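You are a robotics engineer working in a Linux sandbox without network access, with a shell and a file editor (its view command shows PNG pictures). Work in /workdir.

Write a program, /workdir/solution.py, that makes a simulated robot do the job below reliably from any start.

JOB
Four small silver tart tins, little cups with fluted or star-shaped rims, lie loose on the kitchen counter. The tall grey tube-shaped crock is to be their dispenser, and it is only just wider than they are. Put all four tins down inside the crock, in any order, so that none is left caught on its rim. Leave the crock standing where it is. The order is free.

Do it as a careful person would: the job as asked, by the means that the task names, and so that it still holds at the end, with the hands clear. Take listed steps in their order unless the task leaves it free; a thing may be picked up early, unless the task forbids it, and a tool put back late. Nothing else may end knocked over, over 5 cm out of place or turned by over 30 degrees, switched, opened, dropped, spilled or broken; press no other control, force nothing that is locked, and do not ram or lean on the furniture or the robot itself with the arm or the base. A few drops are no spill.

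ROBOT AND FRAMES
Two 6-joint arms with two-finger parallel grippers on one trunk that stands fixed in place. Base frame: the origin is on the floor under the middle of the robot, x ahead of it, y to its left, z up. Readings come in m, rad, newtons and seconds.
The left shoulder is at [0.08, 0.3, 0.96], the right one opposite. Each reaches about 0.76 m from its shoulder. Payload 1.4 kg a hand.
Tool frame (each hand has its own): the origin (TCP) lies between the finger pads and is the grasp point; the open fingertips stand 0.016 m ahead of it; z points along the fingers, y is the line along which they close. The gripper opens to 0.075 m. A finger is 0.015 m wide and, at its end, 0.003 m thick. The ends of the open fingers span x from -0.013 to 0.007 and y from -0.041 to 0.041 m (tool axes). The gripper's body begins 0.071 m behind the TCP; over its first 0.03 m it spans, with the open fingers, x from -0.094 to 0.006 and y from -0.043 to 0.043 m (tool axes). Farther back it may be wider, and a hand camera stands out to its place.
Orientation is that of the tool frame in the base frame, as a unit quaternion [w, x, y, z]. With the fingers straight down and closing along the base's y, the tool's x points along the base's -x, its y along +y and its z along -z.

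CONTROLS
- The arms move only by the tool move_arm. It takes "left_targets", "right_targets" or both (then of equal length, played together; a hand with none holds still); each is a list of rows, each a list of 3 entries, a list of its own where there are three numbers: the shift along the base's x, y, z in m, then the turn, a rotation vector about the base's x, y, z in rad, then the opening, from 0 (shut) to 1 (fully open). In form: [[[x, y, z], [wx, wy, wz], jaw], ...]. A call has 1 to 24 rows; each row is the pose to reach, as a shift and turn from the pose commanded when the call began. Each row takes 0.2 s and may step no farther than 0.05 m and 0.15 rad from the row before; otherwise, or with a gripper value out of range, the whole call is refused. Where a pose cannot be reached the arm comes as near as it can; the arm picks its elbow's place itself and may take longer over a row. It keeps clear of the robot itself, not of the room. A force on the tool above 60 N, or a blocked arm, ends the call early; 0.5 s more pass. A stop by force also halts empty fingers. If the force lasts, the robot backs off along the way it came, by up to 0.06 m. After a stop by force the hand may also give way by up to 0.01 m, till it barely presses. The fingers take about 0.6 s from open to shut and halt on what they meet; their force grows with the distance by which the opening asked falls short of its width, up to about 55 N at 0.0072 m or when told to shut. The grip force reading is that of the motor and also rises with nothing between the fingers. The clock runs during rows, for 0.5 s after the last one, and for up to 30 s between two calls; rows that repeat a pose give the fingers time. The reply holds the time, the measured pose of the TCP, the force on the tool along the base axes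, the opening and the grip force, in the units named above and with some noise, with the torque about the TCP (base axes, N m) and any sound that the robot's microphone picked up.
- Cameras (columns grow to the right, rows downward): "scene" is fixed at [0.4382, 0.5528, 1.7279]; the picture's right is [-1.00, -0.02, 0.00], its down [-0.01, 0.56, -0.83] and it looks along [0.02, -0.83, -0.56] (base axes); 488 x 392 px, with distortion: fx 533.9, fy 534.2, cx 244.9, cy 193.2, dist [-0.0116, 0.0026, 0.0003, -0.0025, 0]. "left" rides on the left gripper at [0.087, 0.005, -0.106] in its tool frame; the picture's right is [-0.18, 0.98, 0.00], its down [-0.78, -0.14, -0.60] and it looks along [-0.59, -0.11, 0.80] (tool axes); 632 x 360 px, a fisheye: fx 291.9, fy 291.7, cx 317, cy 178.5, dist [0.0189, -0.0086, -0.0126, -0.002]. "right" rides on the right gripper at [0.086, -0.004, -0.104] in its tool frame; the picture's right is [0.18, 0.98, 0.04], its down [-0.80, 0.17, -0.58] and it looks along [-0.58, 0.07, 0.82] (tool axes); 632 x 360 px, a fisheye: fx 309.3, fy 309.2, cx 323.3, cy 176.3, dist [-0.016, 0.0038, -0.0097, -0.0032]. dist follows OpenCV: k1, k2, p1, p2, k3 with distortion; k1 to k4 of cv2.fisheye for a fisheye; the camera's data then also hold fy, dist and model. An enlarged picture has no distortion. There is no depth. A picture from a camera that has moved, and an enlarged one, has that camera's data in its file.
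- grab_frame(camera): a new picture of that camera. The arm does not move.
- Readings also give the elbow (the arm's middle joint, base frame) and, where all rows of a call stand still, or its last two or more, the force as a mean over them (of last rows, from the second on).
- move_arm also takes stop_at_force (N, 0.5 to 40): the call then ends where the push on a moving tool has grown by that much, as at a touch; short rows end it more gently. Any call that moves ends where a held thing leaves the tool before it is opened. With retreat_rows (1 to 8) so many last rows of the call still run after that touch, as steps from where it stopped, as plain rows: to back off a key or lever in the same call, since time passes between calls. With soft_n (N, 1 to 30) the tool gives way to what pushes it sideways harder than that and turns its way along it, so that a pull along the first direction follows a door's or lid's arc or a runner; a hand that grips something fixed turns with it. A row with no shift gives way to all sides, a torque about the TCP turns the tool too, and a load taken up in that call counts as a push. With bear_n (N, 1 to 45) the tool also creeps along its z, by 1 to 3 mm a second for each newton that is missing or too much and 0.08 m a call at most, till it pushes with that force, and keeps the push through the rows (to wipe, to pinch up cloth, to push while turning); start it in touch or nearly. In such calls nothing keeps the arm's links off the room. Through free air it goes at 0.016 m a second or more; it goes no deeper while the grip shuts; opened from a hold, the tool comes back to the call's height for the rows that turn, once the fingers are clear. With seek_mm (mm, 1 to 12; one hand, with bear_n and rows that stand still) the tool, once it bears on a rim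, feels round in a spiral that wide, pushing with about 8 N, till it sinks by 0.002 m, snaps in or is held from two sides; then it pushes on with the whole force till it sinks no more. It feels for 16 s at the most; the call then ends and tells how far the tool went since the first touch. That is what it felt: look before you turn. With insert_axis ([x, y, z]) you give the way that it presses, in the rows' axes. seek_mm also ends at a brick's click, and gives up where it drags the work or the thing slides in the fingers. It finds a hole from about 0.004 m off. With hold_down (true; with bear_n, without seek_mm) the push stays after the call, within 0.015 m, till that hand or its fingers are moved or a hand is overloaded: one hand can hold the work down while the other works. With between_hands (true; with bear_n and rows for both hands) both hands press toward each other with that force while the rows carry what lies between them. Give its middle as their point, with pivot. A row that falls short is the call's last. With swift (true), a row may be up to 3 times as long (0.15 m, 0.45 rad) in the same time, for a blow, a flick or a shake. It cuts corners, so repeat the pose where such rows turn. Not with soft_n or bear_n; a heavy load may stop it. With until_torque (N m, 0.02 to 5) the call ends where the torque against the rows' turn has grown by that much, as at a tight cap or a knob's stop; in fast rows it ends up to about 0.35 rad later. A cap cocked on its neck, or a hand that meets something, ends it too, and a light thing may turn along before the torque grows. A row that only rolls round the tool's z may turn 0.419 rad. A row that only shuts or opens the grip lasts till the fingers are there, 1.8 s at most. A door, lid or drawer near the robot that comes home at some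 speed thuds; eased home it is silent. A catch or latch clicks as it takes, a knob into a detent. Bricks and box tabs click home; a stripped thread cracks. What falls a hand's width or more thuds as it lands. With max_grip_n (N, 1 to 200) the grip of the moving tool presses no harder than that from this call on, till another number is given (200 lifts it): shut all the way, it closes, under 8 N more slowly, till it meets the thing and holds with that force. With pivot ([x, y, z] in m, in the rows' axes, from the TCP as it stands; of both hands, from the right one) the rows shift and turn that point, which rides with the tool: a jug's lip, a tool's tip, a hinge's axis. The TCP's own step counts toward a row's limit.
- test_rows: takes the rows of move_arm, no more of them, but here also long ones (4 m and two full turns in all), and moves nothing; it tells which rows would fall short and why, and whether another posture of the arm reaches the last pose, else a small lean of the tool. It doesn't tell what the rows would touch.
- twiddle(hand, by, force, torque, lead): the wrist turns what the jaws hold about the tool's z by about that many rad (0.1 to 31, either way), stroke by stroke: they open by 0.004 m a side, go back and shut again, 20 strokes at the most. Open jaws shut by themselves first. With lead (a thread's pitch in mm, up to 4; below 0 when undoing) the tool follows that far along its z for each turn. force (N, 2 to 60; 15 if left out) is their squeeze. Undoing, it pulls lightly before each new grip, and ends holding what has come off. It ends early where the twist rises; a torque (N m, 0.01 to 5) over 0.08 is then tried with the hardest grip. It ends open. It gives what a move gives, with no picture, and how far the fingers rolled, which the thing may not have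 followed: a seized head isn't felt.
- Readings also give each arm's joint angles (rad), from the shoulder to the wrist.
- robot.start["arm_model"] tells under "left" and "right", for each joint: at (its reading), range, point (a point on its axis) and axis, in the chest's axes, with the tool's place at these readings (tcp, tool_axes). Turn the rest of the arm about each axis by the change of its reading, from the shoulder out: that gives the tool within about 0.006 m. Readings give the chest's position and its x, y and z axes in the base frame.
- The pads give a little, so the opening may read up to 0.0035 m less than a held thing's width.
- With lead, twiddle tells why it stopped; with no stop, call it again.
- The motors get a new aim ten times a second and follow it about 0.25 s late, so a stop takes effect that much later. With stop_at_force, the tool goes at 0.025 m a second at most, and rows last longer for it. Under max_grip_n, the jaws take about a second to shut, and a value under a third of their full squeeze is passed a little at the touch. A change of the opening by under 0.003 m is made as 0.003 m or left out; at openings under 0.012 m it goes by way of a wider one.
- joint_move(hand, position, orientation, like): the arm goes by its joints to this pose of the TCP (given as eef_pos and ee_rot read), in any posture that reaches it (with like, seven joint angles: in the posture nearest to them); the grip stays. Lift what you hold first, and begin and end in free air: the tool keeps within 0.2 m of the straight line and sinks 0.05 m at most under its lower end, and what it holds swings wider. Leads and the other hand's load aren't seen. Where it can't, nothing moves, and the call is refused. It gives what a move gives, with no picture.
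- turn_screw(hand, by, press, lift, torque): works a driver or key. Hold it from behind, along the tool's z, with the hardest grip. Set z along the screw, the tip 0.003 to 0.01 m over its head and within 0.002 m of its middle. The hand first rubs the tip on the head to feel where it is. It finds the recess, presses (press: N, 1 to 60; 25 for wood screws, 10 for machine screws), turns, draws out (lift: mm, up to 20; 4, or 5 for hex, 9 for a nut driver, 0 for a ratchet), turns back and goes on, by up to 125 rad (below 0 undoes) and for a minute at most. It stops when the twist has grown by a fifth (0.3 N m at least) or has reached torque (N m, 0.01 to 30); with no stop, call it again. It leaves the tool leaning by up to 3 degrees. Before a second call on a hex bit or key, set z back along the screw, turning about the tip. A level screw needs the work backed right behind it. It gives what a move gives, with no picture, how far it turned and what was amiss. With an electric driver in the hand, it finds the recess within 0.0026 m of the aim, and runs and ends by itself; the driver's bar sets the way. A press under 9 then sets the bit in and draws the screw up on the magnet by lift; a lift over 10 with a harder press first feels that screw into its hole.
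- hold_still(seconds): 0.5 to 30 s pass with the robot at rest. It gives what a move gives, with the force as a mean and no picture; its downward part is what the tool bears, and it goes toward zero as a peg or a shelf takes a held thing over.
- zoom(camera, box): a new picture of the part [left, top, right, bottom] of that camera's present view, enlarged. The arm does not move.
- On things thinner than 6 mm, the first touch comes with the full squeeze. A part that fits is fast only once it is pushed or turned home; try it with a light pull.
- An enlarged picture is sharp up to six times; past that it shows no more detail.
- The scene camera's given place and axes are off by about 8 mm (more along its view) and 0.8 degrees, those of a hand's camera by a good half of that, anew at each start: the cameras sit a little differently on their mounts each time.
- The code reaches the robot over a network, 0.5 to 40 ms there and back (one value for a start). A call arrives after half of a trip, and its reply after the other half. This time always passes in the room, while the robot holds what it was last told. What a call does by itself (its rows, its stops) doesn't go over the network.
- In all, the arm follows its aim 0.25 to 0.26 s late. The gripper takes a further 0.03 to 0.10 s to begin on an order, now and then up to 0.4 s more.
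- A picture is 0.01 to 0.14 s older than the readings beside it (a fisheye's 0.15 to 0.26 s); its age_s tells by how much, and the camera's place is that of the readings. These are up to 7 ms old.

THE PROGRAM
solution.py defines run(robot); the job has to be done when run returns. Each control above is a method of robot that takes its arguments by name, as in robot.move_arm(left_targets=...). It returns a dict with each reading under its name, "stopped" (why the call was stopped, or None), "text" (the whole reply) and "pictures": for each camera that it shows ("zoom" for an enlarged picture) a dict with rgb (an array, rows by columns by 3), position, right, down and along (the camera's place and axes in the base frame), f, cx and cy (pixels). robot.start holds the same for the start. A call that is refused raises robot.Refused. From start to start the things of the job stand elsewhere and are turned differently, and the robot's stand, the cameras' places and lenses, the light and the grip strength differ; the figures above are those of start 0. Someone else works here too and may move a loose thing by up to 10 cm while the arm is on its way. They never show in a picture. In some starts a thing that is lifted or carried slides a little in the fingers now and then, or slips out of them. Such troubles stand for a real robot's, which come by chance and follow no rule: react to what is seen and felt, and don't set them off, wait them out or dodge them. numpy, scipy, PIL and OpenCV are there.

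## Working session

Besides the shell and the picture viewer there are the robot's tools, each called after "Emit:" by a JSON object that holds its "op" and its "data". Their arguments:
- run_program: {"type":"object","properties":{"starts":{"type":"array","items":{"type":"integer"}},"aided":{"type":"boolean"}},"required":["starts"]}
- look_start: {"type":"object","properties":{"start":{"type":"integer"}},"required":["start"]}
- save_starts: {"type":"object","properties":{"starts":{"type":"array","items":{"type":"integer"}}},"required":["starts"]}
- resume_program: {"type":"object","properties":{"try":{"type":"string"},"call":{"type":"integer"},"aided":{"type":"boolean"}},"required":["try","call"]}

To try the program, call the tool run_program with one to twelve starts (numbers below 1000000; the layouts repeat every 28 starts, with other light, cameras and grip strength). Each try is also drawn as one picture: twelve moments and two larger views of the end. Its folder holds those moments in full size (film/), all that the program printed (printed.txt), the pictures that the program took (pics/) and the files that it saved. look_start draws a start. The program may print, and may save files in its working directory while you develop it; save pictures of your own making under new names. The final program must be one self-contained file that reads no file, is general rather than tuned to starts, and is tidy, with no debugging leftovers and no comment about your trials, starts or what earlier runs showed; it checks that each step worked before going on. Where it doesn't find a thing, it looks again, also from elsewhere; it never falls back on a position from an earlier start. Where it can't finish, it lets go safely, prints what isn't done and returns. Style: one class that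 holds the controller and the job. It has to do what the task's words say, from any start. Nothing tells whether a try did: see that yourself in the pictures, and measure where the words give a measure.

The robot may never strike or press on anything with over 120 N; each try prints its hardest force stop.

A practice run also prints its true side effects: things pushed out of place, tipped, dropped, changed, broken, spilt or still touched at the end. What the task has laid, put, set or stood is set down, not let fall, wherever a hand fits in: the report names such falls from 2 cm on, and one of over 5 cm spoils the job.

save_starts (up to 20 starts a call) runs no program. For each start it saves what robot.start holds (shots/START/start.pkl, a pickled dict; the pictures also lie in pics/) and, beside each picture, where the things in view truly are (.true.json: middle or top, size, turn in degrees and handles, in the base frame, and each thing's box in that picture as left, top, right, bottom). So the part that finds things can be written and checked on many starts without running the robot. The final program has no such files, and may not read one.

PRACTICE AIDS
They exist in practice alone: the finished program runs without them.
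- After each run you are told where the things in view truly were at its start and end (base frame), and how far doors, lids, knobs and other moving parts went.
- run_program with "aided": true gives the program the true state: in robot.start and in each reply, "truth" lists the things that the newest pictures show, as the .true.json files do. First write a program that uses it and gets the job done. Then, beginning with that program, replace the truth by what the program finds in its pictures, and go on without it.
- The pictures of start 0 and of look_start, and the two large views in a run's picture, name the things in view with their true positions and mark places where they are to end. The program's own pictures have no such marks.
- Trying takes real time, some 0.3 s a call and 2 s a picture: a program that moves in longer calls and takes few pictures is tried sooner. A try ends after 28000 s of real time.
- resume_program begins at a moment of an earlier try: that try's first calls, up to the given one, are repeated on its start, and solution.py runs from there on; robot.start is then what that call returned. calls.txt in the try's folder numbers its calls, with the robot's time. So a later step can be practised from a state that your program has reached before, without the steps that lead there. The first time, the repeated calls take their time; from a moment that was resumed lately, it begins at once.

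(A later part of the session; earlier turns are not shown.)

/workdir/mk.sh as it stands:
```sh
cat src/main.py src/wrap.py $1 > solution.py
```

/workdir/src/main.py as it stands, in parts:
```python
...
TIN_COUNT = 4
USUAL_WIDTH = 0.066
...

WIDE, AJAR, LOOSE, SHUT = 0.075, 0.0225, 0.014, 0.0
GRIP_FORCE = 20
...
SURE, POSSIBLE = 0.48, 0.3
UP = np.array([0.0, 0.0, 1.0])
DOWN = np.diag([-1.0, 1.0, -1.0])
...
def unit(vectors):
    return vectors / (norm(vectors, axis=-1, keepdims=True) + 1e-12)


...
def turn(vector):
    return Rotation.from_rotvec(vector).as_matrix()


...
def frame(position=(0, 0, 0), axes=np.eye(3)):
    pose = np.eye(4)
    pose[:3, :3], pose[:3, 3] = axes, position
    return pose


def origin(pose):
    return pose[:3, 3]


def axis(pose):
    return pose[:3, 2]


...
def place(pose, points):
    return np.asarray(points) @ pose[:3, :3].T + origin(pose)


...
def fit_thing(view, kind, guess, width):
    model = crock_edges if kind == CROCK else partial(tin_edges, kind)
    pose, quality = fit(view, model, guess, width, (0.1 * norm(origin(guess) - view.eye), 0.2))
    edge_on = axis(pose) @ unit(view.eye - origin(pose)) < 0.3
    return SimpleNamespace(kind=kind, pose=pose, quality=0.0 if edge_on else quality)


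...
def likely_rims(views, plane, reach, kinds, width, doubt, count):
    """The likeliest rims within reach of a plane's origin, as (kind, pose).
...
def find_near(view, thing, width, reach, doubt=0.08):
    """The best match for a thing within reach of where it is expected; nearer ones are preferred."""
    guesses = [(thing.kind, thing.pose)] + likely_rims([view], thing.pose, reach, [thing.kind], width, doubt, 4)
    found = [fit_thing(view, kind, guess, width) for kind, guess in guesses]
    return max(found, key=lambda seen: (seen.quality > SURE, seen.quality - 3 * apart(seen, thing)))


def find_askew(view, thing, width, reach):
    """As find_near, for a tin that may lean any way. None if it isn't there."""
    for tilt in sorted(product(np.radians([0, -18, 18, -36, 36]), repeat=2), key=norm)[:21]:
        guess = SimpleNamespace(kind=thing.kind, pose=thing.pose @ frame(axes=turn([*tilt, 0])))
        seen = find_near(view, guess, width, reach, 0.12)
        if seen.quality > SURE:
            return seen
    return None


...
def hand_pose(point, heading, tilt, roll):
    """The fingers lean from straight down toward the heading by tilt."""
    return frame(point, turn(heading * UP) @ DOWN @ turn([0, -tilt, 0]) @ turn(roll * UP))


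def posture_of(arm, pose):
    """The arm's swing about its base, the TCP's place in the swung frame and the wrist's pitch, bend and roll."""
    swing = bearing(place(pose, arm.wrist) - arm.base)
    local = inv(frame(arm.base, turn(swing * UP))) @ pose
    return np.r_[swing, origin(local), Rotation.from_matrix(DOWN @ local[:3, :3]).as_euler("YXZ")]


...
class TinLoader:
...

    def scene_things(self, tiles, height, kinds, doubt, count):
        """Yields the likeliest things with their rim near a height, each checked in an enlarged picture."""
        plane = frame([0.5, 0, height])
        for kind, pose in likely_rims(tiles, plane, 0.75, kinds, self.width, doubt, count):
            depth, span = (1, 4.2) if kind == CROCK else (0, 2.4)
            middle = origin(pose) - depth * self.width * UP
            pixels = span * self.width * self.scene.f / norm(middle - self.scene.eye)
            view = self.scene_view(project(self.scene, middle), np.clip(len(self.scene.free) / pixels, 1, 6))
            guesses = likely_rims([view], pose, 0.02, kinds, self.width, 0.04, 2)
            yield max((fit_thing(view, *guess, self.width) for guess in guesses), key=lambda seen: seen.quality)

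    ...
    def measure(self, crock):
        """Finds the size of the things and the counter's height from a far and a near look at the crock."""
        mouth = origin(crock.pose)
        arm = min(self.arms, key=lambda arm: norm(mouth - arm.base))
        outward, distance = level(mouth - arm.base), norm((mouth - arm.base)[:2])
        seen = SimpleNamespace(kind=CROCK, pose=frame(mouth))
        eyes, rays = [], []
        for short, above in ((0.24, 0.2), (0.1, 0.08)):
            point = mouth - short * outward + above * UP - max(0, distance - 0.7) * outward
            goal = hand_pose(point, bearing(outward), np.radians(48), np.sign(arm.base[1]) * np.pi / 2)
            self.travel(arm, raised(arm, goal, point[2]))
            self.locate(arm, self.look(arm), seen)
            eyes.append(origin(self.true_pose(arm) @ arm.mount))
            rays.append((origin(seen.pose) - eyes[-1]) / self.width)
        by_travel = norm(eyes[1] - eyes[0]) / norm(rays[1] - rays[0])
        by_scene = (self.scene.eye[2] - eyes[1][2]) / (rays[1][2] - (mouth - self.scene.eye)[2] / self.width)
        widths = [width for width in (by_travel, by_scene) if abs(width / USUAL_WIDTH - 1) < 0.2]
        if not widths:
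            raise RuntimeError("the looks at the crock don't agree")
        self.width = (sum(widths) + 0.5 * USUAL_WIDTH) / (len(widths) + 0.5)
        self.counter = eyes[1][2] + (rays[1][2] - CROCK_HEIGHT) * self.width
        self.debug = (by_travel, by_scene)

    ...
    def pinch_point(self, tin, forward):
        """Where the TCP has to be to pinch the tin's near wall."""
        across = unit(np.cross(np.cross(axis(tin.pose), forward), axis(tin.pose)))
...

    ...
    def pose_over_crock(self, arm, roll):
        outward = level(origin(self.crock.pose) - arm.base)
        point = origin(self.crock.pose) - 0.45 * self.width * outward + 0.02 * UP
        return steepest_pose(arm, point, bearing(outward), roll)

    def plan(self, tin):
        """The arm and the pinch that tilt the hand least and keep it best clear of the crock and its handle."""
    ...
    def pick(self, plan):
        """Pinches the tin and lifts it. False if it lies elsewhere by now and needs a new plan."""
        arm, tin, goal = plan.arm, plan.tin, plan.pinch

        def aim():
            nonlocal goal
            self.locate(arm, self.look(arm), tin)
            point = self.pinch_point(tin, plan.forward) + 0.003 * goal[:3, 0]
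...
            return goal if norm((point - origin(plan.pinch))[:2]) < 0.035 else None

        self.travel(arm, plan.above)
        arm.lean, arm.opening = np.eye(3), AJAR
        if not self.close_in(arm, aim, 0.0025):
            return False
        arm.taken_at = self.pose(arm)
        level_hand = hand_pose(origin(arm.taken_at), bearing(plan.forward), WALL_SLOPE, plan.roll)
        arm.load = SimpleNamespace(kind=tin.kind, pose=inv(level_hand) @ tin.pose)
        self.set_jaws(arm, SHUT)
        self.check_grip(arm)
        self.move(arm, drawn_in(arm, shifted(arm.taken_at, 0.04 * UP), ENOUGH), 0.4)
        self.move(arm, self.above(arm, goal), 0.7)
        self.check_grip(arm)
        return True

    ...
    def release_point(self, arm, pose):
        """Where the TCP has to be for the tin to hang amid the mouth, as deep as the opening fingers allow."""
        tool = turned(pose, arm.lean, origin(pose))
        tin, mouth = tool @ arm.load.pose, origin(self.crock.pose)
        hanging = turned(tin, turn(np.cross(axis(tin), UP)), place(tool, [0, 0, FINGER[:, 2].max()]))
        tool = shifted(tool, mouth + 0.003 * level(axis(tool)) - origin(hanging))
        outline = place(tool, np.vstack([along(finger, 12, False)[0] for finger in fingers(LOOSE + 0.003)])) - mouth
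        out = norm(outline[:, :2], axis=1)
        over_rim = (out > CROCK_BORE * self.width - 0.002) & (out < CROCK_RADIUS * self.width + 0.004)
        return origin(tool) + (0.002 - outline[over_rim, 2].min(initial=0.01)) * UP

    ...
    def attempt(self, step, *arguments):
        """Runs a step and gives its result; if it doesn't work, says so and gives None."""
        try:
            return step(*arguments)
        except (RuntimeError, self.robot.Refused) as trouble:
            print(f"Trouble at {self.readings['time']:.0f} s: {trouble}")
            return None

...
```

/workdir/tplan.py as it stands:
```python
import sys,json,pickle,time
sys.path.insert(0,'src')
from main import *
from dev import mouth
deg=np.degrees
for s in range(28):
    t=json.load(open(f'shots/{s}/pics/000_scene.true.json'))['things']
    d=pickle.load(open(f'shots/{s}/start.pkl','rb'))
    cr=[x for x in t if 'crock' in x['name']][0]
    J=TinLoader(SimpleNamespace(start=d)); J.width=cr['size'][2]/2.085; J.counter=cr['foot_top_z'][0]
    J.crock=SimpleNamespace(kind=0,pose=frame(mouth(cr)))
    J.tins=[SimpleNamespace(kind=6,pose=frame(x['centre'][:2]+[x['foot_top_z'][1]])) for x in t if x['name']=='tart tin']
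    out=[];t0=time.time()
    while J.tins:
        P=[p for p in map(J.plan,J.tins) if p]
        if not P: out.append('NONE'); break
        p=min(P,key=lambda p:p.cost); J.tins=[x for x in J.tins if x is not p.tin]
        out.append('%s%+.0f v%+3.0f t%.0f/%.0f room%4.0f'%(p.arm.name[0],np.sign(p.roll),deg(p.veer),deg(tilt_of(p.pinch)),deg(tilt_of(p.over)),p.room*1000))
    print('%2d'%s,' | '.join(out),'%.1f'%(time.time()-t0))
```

View /workdir/v/z.jpg

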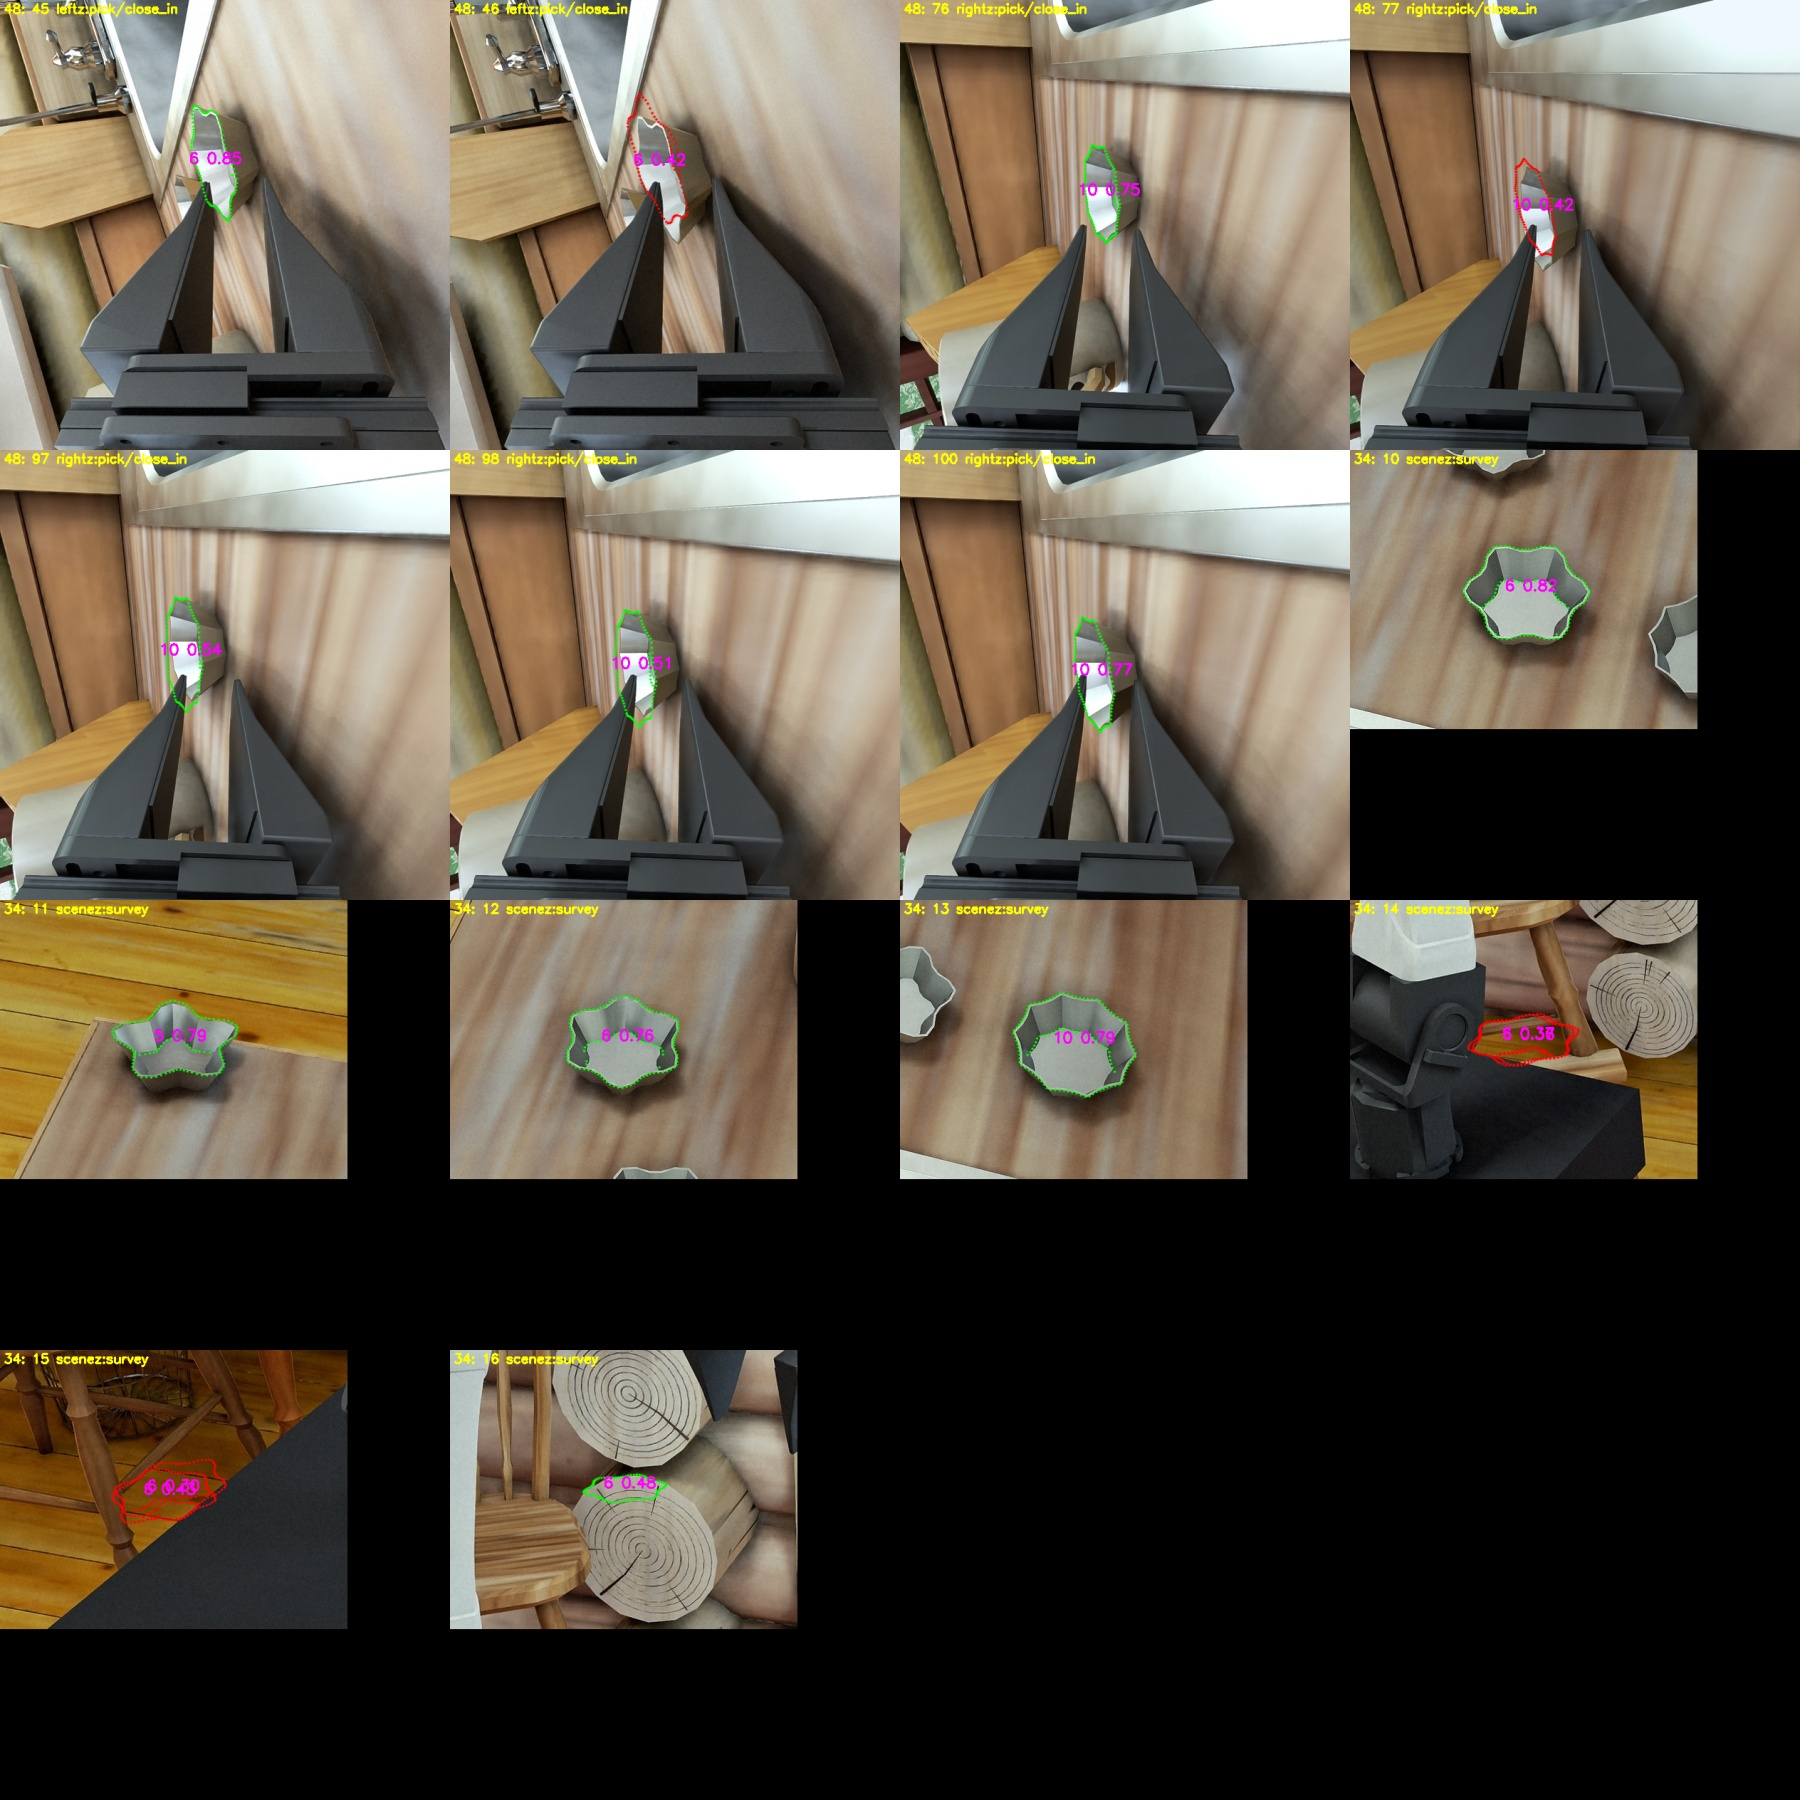

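```bash
cd /workdir && python3 - <<'E'
s=open('src/main.py').read()
def rep(a,b,n=1):
    global s
    assert s.count(a)==n,(a,s.count(a))
    s=s.replace(a,b)
rep('''    edge_on = axis(pose) @ unit(view.eye - origin(pose)) < 0.3
    return SimpleNamespace(kind=kind, pose=pose, quality=0.0 if edge_on else quality)
''','''    toppled = axis(pose) @ axis(guess) < np.cos(0.26)
    return SimpleNamespace(kind=kind, pose=pose, quality=0.0 if toppled else quality)
''')
rep('''        seen = find_near(view, guess, width, reach, 0.12)
        if seen.quality > SURE:
            return seen
''','''        if shows_inside(view, guess):
            seen = find_near(view, guess, width, reach, 0.12)
            if seen.quality > SURE and shows_inside(view, seen):
                return seen
''')
rep('''def find_askew''','''def shows_inside(view, thing):
    """False for a rim so nearly edge-on that any straight line would match it."""
    return axis(thing.pose) @ unit(view.eye - origin(thing.pose)) > 0.37


def find_askew''')
rep('''WIDE, AJAR,''','''PADS = np.array([0, 0, 0.01])

WIDE, AJAR,''')
rep(''' / 1000

PADS''',''' / 1000
# The point between the fingertips that pinches a tin's wall.
PADS''')
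rep('''    """The fingers lean from straight down toward the heading by tilt."""
    return frame(point, turn(heading * UP) @ DOWN @ turn([0, -tilt, 0]) @ turn(roll * UP))
''','''    """The pads are at the point, and the fingers lean from straight down toward the heading by tilt."""
    return frame(point, turn(heading * UP) @ DOWN @ turn([0, -tilt, 0]) @ turn(roll * UP)) @ frame(-PADS)
''')
rep('''        """Where the TCP has to be to pinch the tin's near wall."""
''','''        """Where the pads have to be to pinch the tin's near wall."""
''')
rep("return origin(tin.pose) - 0.49 * self.width * across + 0.002 * UP","return origin(tin.pose) - self.width * (0.43 * across + 0.105 * axis(tin.pose))")
rep("0.45 * self.width * outward + 0.02 * UP","0.35 * self.width * outward + 0.012 * UP")
rep("norm((point - origin(plan.pinch))[:2])","norm((point - place(plan.pinch, PADS))[:2])")
rep("level_hand = hand_pose(origin(arm.taken_at),","level_hand = hand_pose(place(arm.taken_at, PADS),")
rep("Where the TCP has to be for the tin","Where the pads have to be for the tin")
rep("return origin(tool) + (0.002","return place(tool, PADS) + (0.002")
rep('''        widths = [width for width in (by_travel, by_scene) if abs(width / USUAL_WIDTH - 1) < 0.2]
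        if not widths:
            raise RuntimeError("the looks at the crock don't agree")
        self.width = (sum(widths) + 0.5 * USUAL_WIDTH) / (len(widths) + 0.5)
''','''        if abs(by_scene / by_travel - 1) > 0.15:
            raise RuntimeError("the looks at the crock don't agree")
        self.width = 0.85 * by_travel + 0.15 * by_scene
''')
rep('''    def scene_things(self, tiles, height, kinds, doubt, count):
        """Yields the likeliest things with their rim near a height, each checked in an enlarged picture."""
        plane = frame([0.5, 0, height])
        for kind, pose in likely_rims(tiles, plane, 0.75, kinds, self.width, doubt, count):
''','''    def scene_things(self, tiles, height, kinds, doubt, count):
        """Yields the likeliest things ahead with their rim near a height, each checked in an enlarged picture."""
        for kind, pose in likely_rims(tiles, frame([0.95, 0, height]), 0.75, kinds, self.width, doubt, count):
''')
open('src/main.py','w').write(s)
E
grep -n "def plan" -A26 src/main.py
```

```text
298:def plane_field(views, grid, cell):
299-    """The pictures' edge directions, laid out on a flat grid of points as if seen from straight above it."""
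300-    field = np.zeros((*grid.shape[:2], 2), np.float32)
301-    for view in views:
302-        pixels = project(view, grid)
303-        free = cv2.erode(sample(view.free, pixels), np.ones((5, 5))) > 0.9
304-        if free.any():
305-            per_cell = cell * view.f / norm(grid[free].mean(0) - view.eye)
306-            tone = cv2.GaussianBlur(view.tone, (0, 0), max(0.3, 0.35 * per_cell))
307-            field[free] = edge_directions(sample(tone, pixels))[free]
308-    return cv2.GaussianBlur(field, (0, 0), 0.7)
309-
310-
311-def likely_rims(views, plane, reach, kinds, width, doubt, count):
312-    """The likeliest rims within reach of a plane's origin, as (kind, pose).
313-
314-    The plane's distance may be off by the share doubt; a rim is put at the depth that its size tells."""
315-    cell, pad = width / 60, 52
316-    ticks = cell * np.arange(-int(reach / cell) - pad, int(reach / cell) + pad + 1)
317-    grid = place(plane, np.stack(np.meshgrid(ticks, ticks, 0.0), -1)[:, :, 0])
318-    field, grid = plane_field(views, grid, cell), grid[pad:-pad, pad:-pad]
319-    best, which, shapes = np.full(grid.shape[:2], -1, np.float32), np.zeros(grid.shape[:2], int), []
320-    for kind in kinds:
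321-        scales = 1 + np.linspace(-doubt, doubt, 2 * round(doubt / (0.025 if kind == CROCK else 0.04)) + 1)
322-        for (axes, points, ways), scale in product(rims(kind), scales):
323-            columns, rows, _ = np.rint(points * scale * width / cell + pad).astype(int).T
324-            stamp = np.zeros((2 * pad + 1, 2 * pad + 1, 2), np.float32)
--
712:    def plan(self, tin):
713-        """The arm and the pinch that tilt the hand least and keep it best clear of the crock and its handle."""
714-        plans = []
715-        for arm, roll in product(self.arms, (np.pi / 2, -np.pi / 2)):
716-            over = self.pose_over_crock(arm, roll)
717-            for veer in np.radians(np.arange(-75, 76, 15)) if over is not None else ():
718-                heading = bearing(origin(tin.pose) - arm.base) + veer
719-                forward = turn(heading * UP)[:, 0]
720-                pinch = steepest_pose(arm, self.pinch_point(tin, forward), heading, roll)
721-                if pinch is None:
722-                    continue
723-                above = self.above(arm, pinch)
724-                room = min(self.clearance(pose) for pose in path_between(arm, above, pinch, 5))
725-                wanted = (HANDLE_REACH - CROCK_RADIUS) * self.width + 0.02
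726-                behind = origin(pinch) - 0.03 * forward
727-                crowded = sum(max(0, 0.06 - norm(origin(other.pose) - behind)) for other in self.tins if other is not tin)
728-                cost = (30 * max(0, wanted - room) + 300 * max(0, 0.012 - room) + 40 * crowded + 0.4 * abs(veer)
729-                        + 2 * (tilt_of(pinch) - WALL_SLOPE) ** 2 + 3 * (tilt_of(over) - WALL_SLOPE) ** 2
730-                        + 0.02 * abs(roll - posture_of(arm, self.pose(arm))[6]))
731-                if room > 0:
732-                    plans.append(SimpleNamespace(tin=tin, arm=arm, roll=roll, forward=forward, pinch=pinch,
733-                                                 above=above, cost=cost, room=room, veer=veer, over=over))
734-        return min(plans, key=lambda plan: plan.cost, default=None)
735-
736-    # The job
737-
738-    def pick(self, plan):
```

```bash
cd /workdir && grep -n "PADS\|toppled\|shows_inside\|0.95, 0" src/main.py && sed -n '/^class TinLoader/,$p' src/main.py | sed -n '/# Planning/,$p'
```

```text
34:PADS = np.array([0, 0, 0.01])
266:    toppled = axis(pose) @ axis(guess) < np.cos(0.26)
267:    return SimpleNamespace(kind=kind, pose=pose, quality=0.0 if toppled else quality)
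346:def shows_inside(view, thing):
355:        if shows_inside(view, guess):
357:            if seen.quality > SURE and shows_inside(view, seen):
384:    return frame(point, turn(heading * UP) @ DOWN @ turn([0, -tilt, 0]) @ turn(roll * UP)) @ frame(-PADS)
560:        for kind, pose in likely_rims(tiles, frame([0.95, 0, height]), 0.75, kinds, self.width, doubt, count):
747:            return goal if norm((point - place(plan.pinch, PADS))[:2]) < 0.035 else None
754:        level_hand = hand_pose(place(arm.taken_at, PADS), bearing(plan.forward), WALL_SLOPE, plan.roll)
782:        return place(tool, PADS) + (0.002 - outline[over_rim, 2].min(initial=0.01)) * UP
    # Planning

    def above(self, arm, pose):
        """The pose at travel height from which the hand comes down to a pose."""
        return raised(arm, shifted(pose, -0.04 * level(axis(pose))), self.travel_height())

    def pinch_point(self, tin, forward):
        """Where the pads have to be to pinch the tin's near wall."""
        across = unit(np.cross(np.cross(axis(tin.pose), forward), axis(tin.pose)))
        return origin(tin.pose) - self.width * (0.43 * across + 0.105 * axis(tin.pose))

    def clearance(self, pose):
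        """How far the hand stays from the crock's side."""
        centres = place(pose, HAND[:, :3]) - origin(self.crock.pose)
        beside = norm(centres[:, :2], axis=1) - CROCK_RADIUS * self.width - HAND[:, 3]
        return np.maximum(beside, 4 * (centres[:, 2] - HAND[:, 3])).min()

    def pose_over_crock(self, arm, roll):
        outward = level(origin(self.crock.pose) - arm.base)
        point = origin(self.crock.pose) - 0.35 * self.width * outward + 0.012 * UP
        return steepest_pose(arm, point, bearing(outward), roll)

    def plan(self, tin):
        """The arm and the pinch that tilt the hand least and keep it best clear of the crock and its handle."""
        plans = []
        for arm, roll in product(self.arms, (np.pi / 2, -np.pi / 2)):
            over = self.pose_over_crock(arm, roll)
            for veer in np.radians(np.arange(-75, 76, 15)) if over is not None else ():
                heading = bearing(origin(tin.pose) - arm.base) + veer
                forward = turn(heading * UP)[:, 0]
                pinch = steepest_pose(arm, self.pinch_point(tin, forward), heading, roll)
                if pinch is None:
                    continue
                above = self.above(arm, pinch)
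                room = min(self.clearance(pose) for pose in path_between(arm, above, pinch, 5))
                wanted = (HANDLE_REACH - CROCK_RADIUS) * self.width + 0.02
                behind = origin(pinch) - 0.03 * forward
                crowded = sum(max(0, 0.06 - norm(origin(other.pose) - behind)) for other in self.tins if other is not tin)
                cost = (30 * max(0, wanted - room) + 300 * max(0, 0.012 - room) + 40 * crowded + 0.4 * abs(veer)
                        + 2 * (tilt_of(pinch) - WALL_SLOPE) ** 2 + 3 * (tilt_of(over) - WALL_SLOPE) ** 2
                        + 0.02 * abs(roll - posture_of(arm, self.pose(arm))[6]))
                if room > 0:
                    plans.append(SimpleNamespace(tin=tin, arm=arm, roll=roll, forward=forward, pinch=pinch,
                                                 above=above, cost=cost, room=room, veer=veer, over=over))
        return min(plans, key=lambda plan: plan.cost, default=None)

    # The job

    def pick(self, plan):
        """Pinches the tin and lifts it. False if it lies elsewhere by now and needs a new plan."""
        arm, tin, goal = plan.arm, plan.tin, plan.pinch

        def aim():
            nonlocal goal
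            self.locate(arm, self.look(arm), tin)
            point = self.pinch_point(tin, plan.forward) + 0.003 * goal[:3, 0]
            goal = steepest_pose(arm, point, bearing(plan.forward), plan.roll, tilt_of(goal), SCANT)
            return goal if norm((point - place(plan.pinch, PADS))[:2]) < 0.035 else None

        self.travel(arm, plan.above)
        arm.lean, arm.opening = np.eye(3), AJAR
        if not self.close_in(arm, aim, 0.0025):
            return False
        arm.taken_at = self.pose(arm)
        level_hand = hand_pose(place(arm.taken_at, PADS), bearing(plan.forward), WALL_SLOPE, plan.roll)
        arm.load = SimpleNamespace(kind=tin.kind, pose=inv(level_hand) @ tin.pose)
        self.set_jaws(arm, SHUT)
        self.check_grip(arm)
        self.move(arm, drawn_in(arm, shifted(arm.taken_at, 0.04 * UP), ENOUGH), 0.4)
        self.move(arm, self.above(arm, goal), 0.7)
        self.check_grip(arm)
        return True

    def holds(self, arm):
        return arm.load is not None and self.opening(arm) > 0.0005

    def check_grip(self, arm):
        if not self.holds(arm):
            raise RuntimeError("there is no tin in the fingers")

    def load_as_expected(self, arm):
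        return SimpleNamespace(kind=arm.load.kind, pose=self.true_pose(arm) @ arm.load.pose)

    def release_point(self, arm, pose):
        """Where the pads have to be for the tin to hang amid the mouth, as deep as the opening fingers allow."""
        tool = turned(pose, arm.lean, origin(pose))
        tin, mouth = tool @ arm.load.pose, origin(self.crock.pose)
        hanging = turned(tin, turn(np.cross(axis(tin), UP)), place(tool, [0, 0, FINGER[:, 2].max()]))
        tool = shifted(tool, mouth + 0.003 * level(axis(tool)) - origin(hanging))
        outline = place(tool, np.vstack([along(finger, 12, False)[0] for finger in fingers(LOOSE + 0.003)])) - mouth
        out = norm(outline[:, :2], axis=1)
        over_rim = (out > CROCK_BORE * self.width - 0.002) & (out < CROCK_RADIUS * self.width + 0.004)
        return place(tool, PADS) + (0.002 - outline[over_rim, 2].min(initial=0.01)) * UP

    def deliver(self, arm, roll):
        """Lowers the held tin into the crock's mouth, lets it go and checks that it has gone down."""
        over = self.pose_over_crock(arm, roll)

        def aim():
            nonlocal over
            self.check_grip(arm)
            view = self.look(arm)
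            seen = find_askew(view, self.load_as_expected(arm), self.width, 0.025)
            if seen:
                arm.load.pose = inv(self.true_pose(arm)) @ seen.pose
            cover(view, tin_hull(self.load_as_expected(arm).pose, self.width, 0.05))
            self.locate(arm, view, self.crock)
            over = steepest_pose(arm, self.release_point(arm, over), bearing(axis(over)), roll, tilt_of(over), SCANT)
            return over

        self.move(arm, self.above(arm, over), 0.7)
        if not self.close_in(arm, aim, 0.0035):
            raise RuntimeError("the crock is out of reach")
        self.set_jaws(arm, LOOSE)
        self.move(arm, drawn_in(arm, shifted(backed_off(self.pose(arm), 0.05), 0.015 * UP), AMPLE), 0.3)
        self.rise(arm)
        view = self.look(arm)
        on_finger = self.load_as_expected(arm)
        on_rim = SimpleNamespace(kind=arm.load.kind, pose=shifted(self.crock.pose, 0.2 * self.width * UP))
        arm.load = None
        for guess, reach in ((on_finger, 0.025), (on_rim, 0.05)):
            seen = find_askew(view, guess, self.width, reach)
            if seen and seen.pose[2, 3] > self.crock.pose[2, 3] - 0.3 * self.width:
                raise RuntimeError("the tin hasn't gone down into the crock")
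        self.locate(arm, view, self.crock)

    def let_go(self, arm):
        """Sets a tin that is still held back where it was taken, and lifts the open hand clear."""
        if self.holds(arm) and arm.opening == SHUT:
            if norm((origin(self.pose(arm)) - origin(arm.taken_at))[:2]) > 0.03:
                self.travel(arm, self.above(arm, arm.taken_at))
            self.close_in(arm, lambda: arm.taken_at, 0.008)
        arm.load = None
        if arm.opening < AJAR:
            self.set_jaws(arm, AJAR)
        self.rise(arm)

    def load_next_tin(self):
        plans = [plan for plan in map(self.plan, self.tins) if plan]
        if not plans:
            raise RuntimeError("no tin is within reach")
        plan = min(plans, key=lambda plan: plan.cost + 0.2 * norm(origin(plan.above) - origin(self.pose(plan.arm))))
        if self.pick(plan):
            self.tins = [tin for tin in self.tins if tin is not plan.tin]
            self.deliver(plan.arm, plan.roll)
            self.inside += 1

    def advance(self):
        """Takes the job one step further. True once a fresh look shows no tin outside the crock."""
        if not self.tins:
            self.survey()
        if not self.tins and self.inside < TIN_COUNT:
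            self.search()
        if not self.tins:
            return True
        self.load_next_tin()
        return False

    def attempt(self, step, *arguments):
        """Runs a step and gives its result; if it doesn't work, says so and gives None."""
        try:
            return step(*arguments)
        except (RuntimeError, self.robot.Refused) as trouble:
            print(f"Trouble at {self.readings['time']:.0f} s: {trouble}")
            return None

    def work(self):
        finished = False
        for _ in range(5 * TIN_COUNT):
            finished = self.attempt(self.advance)
            if finished:
                break
            if finished is None:
                self.tins = []
                for arm in self.arms:
                    self.attempt(self.let_go, arm)
        for arm in self.arms:
            self.attempt(self.park, arm)
        if finished and self.inside >= TIN_COUNT:
            print("All four tins are down inside the crock.")
        else:
            rest = "no other was found" if finished else "the rest could not be put in"
            print(f"Not done: {self.inside} of {TIN_COUNT} tins were seen to go into the crock; {rest}.")


def run(robot):
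    TinLoader(robot).work()
```

```bash
cd /workdir && python3 - <<'E'
s=open('src/main.py').read()
def rep(a,b,n=1):
    global s
    assert s.count(a)==n,(a,s.count(a))
    s=s.replace(a,b)
rep('''    ticks = cell * np.arange(-int(reach / cell) - pad, int(reach / cell) + pad + 1)
    grid = place(plane, np.stack(np.meshgrid(ticks, ticks, 0.0), -1)[:, :, 0])
''','''    ticks = [cell * np.arange(-half, half + 1) for half in np.full(2, np.divide(reach, cell) + pad, int)]
    grid = place(plane, np.stack(np.meshgrid(*ticks, 0.0), -1)[:, :, 0])
''')
rep("frame([0.95, 0, height]), 0.75,","frame([0.6, 0, height]), (0.4, 0.9),")
rep('''    def plan(self, tin):
        """The arm and the pinch that tilt the hand least and keep it best clear of the crock and its handle."""
''','''    def plan(self, tin, nearer=0.0):
        """The arm and the pinch that tilt the hand least and keep it best clear of the crock and its handle.

        A tin that seems just out of reach is worth a closer look: it is then taken to lie so much nearer."""
''')
rep("self.pinch_point(tin, forward), heading, roll)","self.pinch_point(tin, forward) - nearer * forward, heading, roll)")
rep('''        plans = [plan for plan in map(self.plan, self.tins) if plan]
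''','''        plans = list(filter(None, (self.plan(tin) or self.plan(tin, 0.03) for tin in self.tins)))
''')
rep("+ 0.4 * abs(veer)\n","+ 0.4 * abs(veer)\n")
rep("+ 0.02 * abs(roll - posture_of(arm, self.pose(arm))[6]))","+ 0.02 * abs(roll - posture_of(arm, self.pose(arm))[6]) + 100 * nearer)")
rep('''        finished = False
        for _ in range(5 * TIN_COUNT):
            finished = self.attempt(self.advance)
            if finished:
                break
''','''        finished, rounds = False, 0
        while not finished and rounds < 8 + 3 * min(self.inside, TIN_COUNT):
            finished, rounds = self.attempt(self.advance), rounds + 1
''')
open('src/main.py','w').write(s)
E
python3 tmock.py 0 3 5 6 12 20 23 && python3 tplan.py | sed -n '7p;21p' && sh mk.sh
```

```text
 0 rise 0.13/- park 0.13/- travel 0.12/55 close_ 0.08/-5 pick 0.06/- delive 0.15/-5 t 103 cpu 1.2
 3 rise 0.13/- park 0.12/50 travel 0.12/52 close_ 0.13/-4 pick 0.12/- delive 0.13/-4 t 111 cpu 2.5
 5 rise 0.13/- park 0.13/- travel 0.12/46 close_ 0.07/-3 pick 0.06/- delive 0.09/-3 t 103 cpu 2.6
 6 rise 0.13/- park 0.13/- travel 0.12/52 close_ 0.07/-4 pick 0.07/- delive 0.13/-4 t 103 cpu 2.5
12 rise 0.13/- park 0.13/- travel 0.13/45 close_ 0.07/-2 pick 0.07/- delive 0.12/-2 t 98 cpu 2.2
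20 rise 0.13/57 park 0.13/51 travel 0.12/51 close_ 0.07/-2 pick 0.07/- delive 0.12/-2 t 114 cpu 2.6
23 rise 0.13/- park 0.13/40 travel 0.12/54 close_ 0.09/-3 pick 0.07/- delive 0.12/-3 t 109 cpu 2.3
 6 l+1 v +0 t26/36 room 205 | l-1 v +0 t32/36 room  73 | l+1 v+15 t26/36 room  95 | l-1 v+30 t56/36 room  87 2.1
20 l+1 v +0 t26/42 room 164 | l-1 v +0 t36/42 room  74 | l-1 v+30 t58/42 room  64 | r-1 v+15 t64/66 room  52 2.5
```

Emit:
{"op": "run_program", "data": {"starts": [48,76,104,31,33,37,55,40], "aided": true}}

```text
start 48: the program ran to its end; ended at 206 s after 172 calls; force stops 0; side effects: none; picture: runs/013_start48/film.png
truly, at the start (base frame, m): tart tin middle [0.715, -0.064, 0.877], turned -50.0 degrees; utensil crock middle [0.672, 0.111, 0.934], turned -24.0 degrees; tart tin middle [0.781, 0.01, 0.877], turned -53.0 degrees; tart tin middle [0.484, 0.136, 0.877], turned 51.0 degrees; tart tin middle [0.615, -0.091, 0.877], turned 151.0 degrees; candle drawer middle [0.587, 0.08, 0.75], slid to 0.0 (shut 0.0, open 0.34); slotted wooden block middle [0.727, 0.28, 0.961], turned 27.0 degrees
truly, at the end (base frame, m): tart tin middle [0.682, 0.132, 0.905], turned -79.0 degrees; utensil crock middle [0.672, 0.111, 0.934], turned -24.0 degrees; tart tin middle [0.817, 0.004, 0.877], turned -89.0 degrees; tart tin middle [0.684, 0.133, 0.884], turned 14.0 degrees; tart tin middle [0.678, 0.132, 0.897], turned -128.0 degrees
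truly, parts that move: candle drawer slides from 0 (shut) to 340 (open) mm: 0 at the start, 0 to 0 on the way, 0 at the end; paper towel roll turns from 0 (shut) to 360 (open) degrees: 0 at the start, 0 to 0 on the way, 0 at the end; drinking water tap turns from 0 (shut) to 50 (open) degrees: -0 at the start, -0 to -0 on the way, -0 at the end; hot tap turns from 0 (shut) to 70 (open) degrees: 0 at the start, 0 to 0 on the way, 0 at the end; faucet spout turns from 0 (shut) to 92 (open) degrees: 0 at the start, 0 to 0 on the way, 0 at the end
Trouble at 152 s: there is no tin in the fingers
Not done: 3 of 4 tins were seen to go into the crock; the rest could not be put in.
time 206 cpu 50 pics 87

start 76: the program ran to its end; ended at 225 s after 189 calls; force stops 0; side effects: none; picture: runs/013_start76/film.png
truly, at the start (base frame, m): tart tin middle [0.715, -0.064, 0.877], turned -50.0 degrees; utensil crock middle [0.672, 0.111, 0.934], turned -24.0 degrees; tart tin middle [0.781, 0.01, 0.877], turned -53.0 degrees; tart tin middle [0.484, 0.136, 0.877], turned 51.0 degrees; tart tin middle [0.615, -0.091, 0.877], turned 151.0 degrees; candle drawer middle [0.587, 0.08, 0.75], slid to 0.0 (shut 0.0, open 0.34); slotted wooden block middle [0.727, 0.28, 0.961], turned 27.0 degrees
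truly, at the end (base frame, m): tart tin middle [0.68, 0.135, 0.912], turned -75.0 degrees; utensil crock middle [0.672, 0.111, 0.934], turned -24.0 degrees; tart tin middle [0.813, 0.008, 0.877], turned -63.0 degrees; tart tin middle [0.684, 0.133, 0.884], turned 123.0 degrees; tart tin middle [0.68, 0.135, 0.903], turned -172.0 degrees
truly, parts that move: candle drawer slides from 0 (shut) to 340 (open) mm: 0 at the start, 0 to 0 on the way, 0 at the end; paper towel roll turns from 0 (shut) to 360 (open) degrees: 0 at the start, 0 to 0 on the way, 0 at the end; drinking water tap turns from 0 (shut) to 50 (open) degrees: -0 at the start, -0 to -0 on the way, -0 at the end; faucet spout turns from 0 (shut) to 92 (open) degrees: 0 at the start, 0 to 0 on the way, 0 at the end; hot tap turns from 0 (shut) to 70 (open) degrees: 0 at the start, 0 to 0 on the way, 0 at the end
Trouble at 148 s: there is no tin in the fingers
Not done: 3 of 4 tins were seen to go into the crock; the rest could not be put in.
time 225 cpu 51 pics 91

start 104: the program ran to its end; ended at 208 s after 184 calls; force stops 0; side effects: none; picture: runs/013_start104/film.png
truly, at the start (base frame, m): tart tin middle [0.715, -0.064, 0.877], turned -50.0 degrees; utensil crock middle [0.672, 0.111, 0.934], turned -24.0 degrees; tart tin middle [0.781, 0.01, 0.877], turned -53.0 degrees; tart tin middle [0.484, 0.136, 0.877], turned 51.0 degrees; tart tin middle [0.615, -0.091, 0.877], turned 151.0 degrees; candle drawer middle [0.587, 0.08, 0.75], slid to 0.0 (shut 0.0, open 0.34); slotted wooden block middle [0.727, 0.28, 0.961], turned 27.0 degrees
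truly, at the end (base frame, m): tart tin middle [0.681, 0.132, 0.902], turned -72.0 degrees; utensil crock middle [0.673, 0.112, 0.934], turned -24.0 degrees; tart tin middle [0.682, 0.132, 0.911], turned -75.0 degrees; tart tin middle [0.682, 0.132, 0.884], turned 23.0 degrees; tart tin middle [0.682, 0.132, 0.893], turned -167.0 degrees
truly, parts that move: candle drawer slides from 0 (shut) to 340 (open) mm: 0 at the start, 0 to 0 on the way, 0 at the end; drinking water tap turns from 0 (shut) to 50 (open) degrees: -0 at the start, -0 to -0 on the way, -0 at the end; paper towel roll turns from 0 (shut) to 360 (open) degrees: 0 at the start, 0 to 0 on the way, 0 at the end; faucet spout turns from 0 (shut) to 92 (open) degrees: 0 at the start, 0 to 0 on the way, 0 at the end
All four tins are down inside the crock.
time 201 cpu 52 pics 93

start 31: the program ran to its end; ended at 177 s after 152 calls; force stops 0; side effects: none; picture: runs/013_start31/film.png
truly, at the start (base frame, m): tart tin middle [0.444, -0.162, 0.905], turned -33.0 degrees; utensil crock middle [0.59, 0.037, 0.968], turned 99.0 degrees; tart tin middle [0.579, -0.17, 0.905], turned 169.0 degrees; tart tin middle [0.46, 0.162, 0.905], turned 96.0 degrees; tart tin middle [0.431, 0.04, 0.905], turned -169.0 degrees; candle drawer middle [0.567, 0.0, 0.773], slid to 0.0 (shut 0.0, open 0.351)
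truly, at the end (base frame, m): utensil crock middle [0.59, 0.037, 0.968], turned 99.0 degrees; tart tin middle [0.567, 0.033, 0.942], turned -170.0 degrees; tart tin middle [0.564, 0.033, 0.923], turned 118.0 degrees; tart tin middle [0.565, 0.033, 0.913], turned -152.0 degrees
truly, parts that move: candle drawer slides from 0 (shut) to 351 (open) mm: 0 at the start, 0 to 0 on the way, 0 at the end; paper towel roll turns from 0 (shut) to 360 (open) degrees: -0 at the start, -0 to -0 on the way, -0 at the end; drinking water tap turns from 0 (shut) to 50 (open) degrees: -0 at the start, -0 to -0 on the way, -0 at the end
All four tins are down inside the crock.
time 170 cpu 45 pics 80

start 33: the program ran to its end; ended at 179 s after 156 calls; force stops 0; side effects: none; picture: runs/013_start33/film.png
truly, at the start (base frame, m): tart tin middle [0.568, -0.171, 0.885], turned 173.0 degrees; utensil crock middle [0.657, -0.016, 0.944], turned -113.0 degrees; tart tin middle [0.687, -0.135, 0.885], turned -140.0 degrees; tart tin middle [0.543, 0.157, 0.885], turned -13.0 degrees; tart tin middle [0.454, -0.051, 0.885], turned 35.0 degrees; candle drawer middle [0.586, 0.007, 0.756], slid to 0.0 (shut 0.0, open 0.343)
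truly, at the end (base frame, m): tart tin middle [0.67, -0.026, 0.892], turned -170.0 degrees; utensil crock middle [0.656, -0.016, 0.944], turned -113.0 degrees; tart tin middle [0.671, -0.024, 0.92], turned -133.0 degrees; tart tin middle [0.67, -0.026, 0.911], turned -34.0 degrees; tart tin middle [0.669, -0.026, 0.902], turned 55.0 degrees
truly, parts that move: candle drawer slides from 0 (shut) to 343 (open) mm: 0 at the start, 0 to 0 on the way, 0 at the end; paper towel roll turns from 0 (shut) to 360 (open) degrees: -0 at the start, -0 to -0 on the way, -0 at the end; drinking water tap turns from 0 (shut) to 50 (open) degrees: -0 at the start, -0 to -0 on the way, -0 at the end; hot tap turns from 0 (shut) to 70 (open) degrees: 0 at the start, 0 to 0 on the way, 0 at the end; faucet spout turns from 0 (shut) to 92 (open) degrees: 0 at the start, 0 to 0 on the way, 0 at the end
All four tins are down inside the crock.
time 171 cpu 47 pics 81

start 37: the program ran to its end; ended at 181 s after 160 calls; force stops 0; side effects: none; picture: runs/013_start37/film.png
truly, at the start (base frame, m): tart tin middle [0.554, -0.147, 0.853], turned -9.0 degrees; utensil crock middle [0.648, 0.003, 0.911], turned -106.0 degrees; tart tin middle [0.719, -0.122, 0.853], turned -105.0 degrees; tart tin middle [0.501, 0.093, 0.853], turned -49.0 degrees; tart tin middle [0.494, -0.068, 0.853], turned 6.0 degrees; candle drawer middle [0.624, 0.072, 0.727], slid to 0.0 (shut 0.0, open 0.336); slotted wooden block middle [0.778, 0.133, 0.943], turned 47.0 degrees
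truly, at the end (base frame, m): tart tin middle [0.663, -0.005, 0.879], turned 2.0 degrees; utensil crock middle [0.647, 0.003, 0.911], turned -106.0 degrees; tart tin middle [0.663, -0.005, 0.887], turned -123.0 degrees; tart tin middle [0.664, -0.005, 0.87], turned 2.0 degrees; tart tin middle [0.664, -0.005, 0.86], turned -44.0 degrees
truly, parts that move: candle drawer slides from 0 (shut) to 336 (open) mm: 0 at the start, 0 to 0 on the way, 0 at the end; paper towel roll turns from 0 (shut) to 360 (open) degrees: 0 at the start, 0 to 0 on the way, 0 at the end; drinking water tap turns from 0 (shut) to 50 (open) degrees: -0 at the start, -0 to -0 on the way, -0 at the end; faucet spout turns from 0 (shut) to 92 (open) degrees: 0 at the start, 0 to 0 on the way, 0 at the end; hot tap turns from 0 (shut) to 70 (open) degrees: 0 at the start, 0 to 0 on the way, 0 at the end
All four tins are down inside the crock.
time 173 cpu 47 pics 84

start 55: the program ran to its end; ended at 227 s after 198 calls; force stops 0; side effects: none; picture: runs/013_start55/film.png
truly, at the start (base frame, m): tart tin middle [0.436, -0.175, 0.842], turned 119.0 degrees; utensil crock middle [0.566, 0.038, 0.897], turned 80.0 degrees; tart tin middle [0.569, -0.131, 0.842], turned 126.0 degrees; tart tin middle [0.524, 0.143, 0.842], turned -110.0 degrees; tart tin middle [0.407, 0.015, 0.842], turned 135.0 degrees; candle drawer middle [0.56, 0.021, 0.717], slid to 0.0 (shut 0.0, open 0.333); drinking water tap middle [0.764, -0.41, 0.884], turned to -0.0 degrees (shut 0.0, open 50.0); faucet spout middle [0.743, -0.545, 0.9], turned to 0.0 degrees (shut 0.0, open 92.0)
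truly, at the end (base frame, m): tart tin middle [0.539, 0.039, 0.849], turned 148.0 degrees; utensil crock middle [0.559, 0.036, 0.897], turned 81.0 degrees; tart tin middle [0.539, 0.039, 0.866], turned 138.0 degrees; tart tin middle [0.54, 0.039, 0.874], turned 137.0 degrees
truly, parts that move: candle drawer slides from 0 (shut) to 333 (open) mm: 0 at the start, 0 to 0 on the way, 0 at the end; drinking water tap turns from 0 (shut) to 50 (open) degrees: -0 at the start, -0 to -0 on the way, -0 at the end; faucet spout turns from 0 (shut) to 92 (open) degrees: 0 at the start, 0 to 0 on the way, 0 at the end; paper towel roll turns from 0 (shut) to 360 (open) degrees: -0 at the start, -0 to -0 on the way, -0 at the end; hot tap turns from 0 (shut) to 70 (open) degrees: 0 at the start, 0 to 0 on the way, 0 at the end
All four tins are down inside the crock.
time 219 cpu 54 pics 101

start 40: the program ran to its end; ended at 197 s after 178 calls; force stops 0; side effects: none; picture: runs/013_start40/film.png
truly, at the start (base frame, m): tart tin middle [0.584, -0.181, 0.853], turned 26.0 degrees; utensil crock middle [0.713, -0.012, 0.908], turned 68.0 degrees; tart tin middle [0.695, -0.197, 0.853], turned -40.0 degrees; tart tin middle [0.505, 0.042, 0.853], turned -77.0 degrees; tart tin middle [0.484, -0.086, 0.853], turned 7.0 degrees; candle drawer middle [0.62, -0.019, 0.727], slid to 0.0 (shut 0.0, open 0.334)
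truly, at the end (base frame, m): tart tin middle [0.688, -0.01, 0.859], turned 24.0 degrees; utensil crock middle [0.706, -0.016, 0.908], turned 68.0 degrees; tart tin middle [0.681, -0.012, 0.889], turned -18.0 degrees; tart tin middle [0.687, -0.006, 0.879], turned -107.0 degrees; tart tin middle [0.689, -0.01, 0.868], turned 25.0 degrees
truly, parts that move: candle drawer slides from 0 (shut) to 334 (open) mm: 0 at the start, 0 to 0 on the way, 0 at the end; drinking water tap turns from 0 (shut) to 50 (open) degrees: -0 at the start, -0 to -0 on the way, -0 at the end; hot tap turns from 0 (shut) to 70 (open) degrees: 0 at the start, 0 to 0 on the way, 0 at the end; faucet spout turns from 0 (shut) to 92 (open) degrees: 0 at the start, 0 to 0 on the way, 0 at the end; paper towel roll turns from 0 (shut) to 360 (open) degrees: -0 at the start, -0 to -0 on the way, -0 at the end
All four tins are down inside the crock.
time 189 cpu 48 pics 90
```

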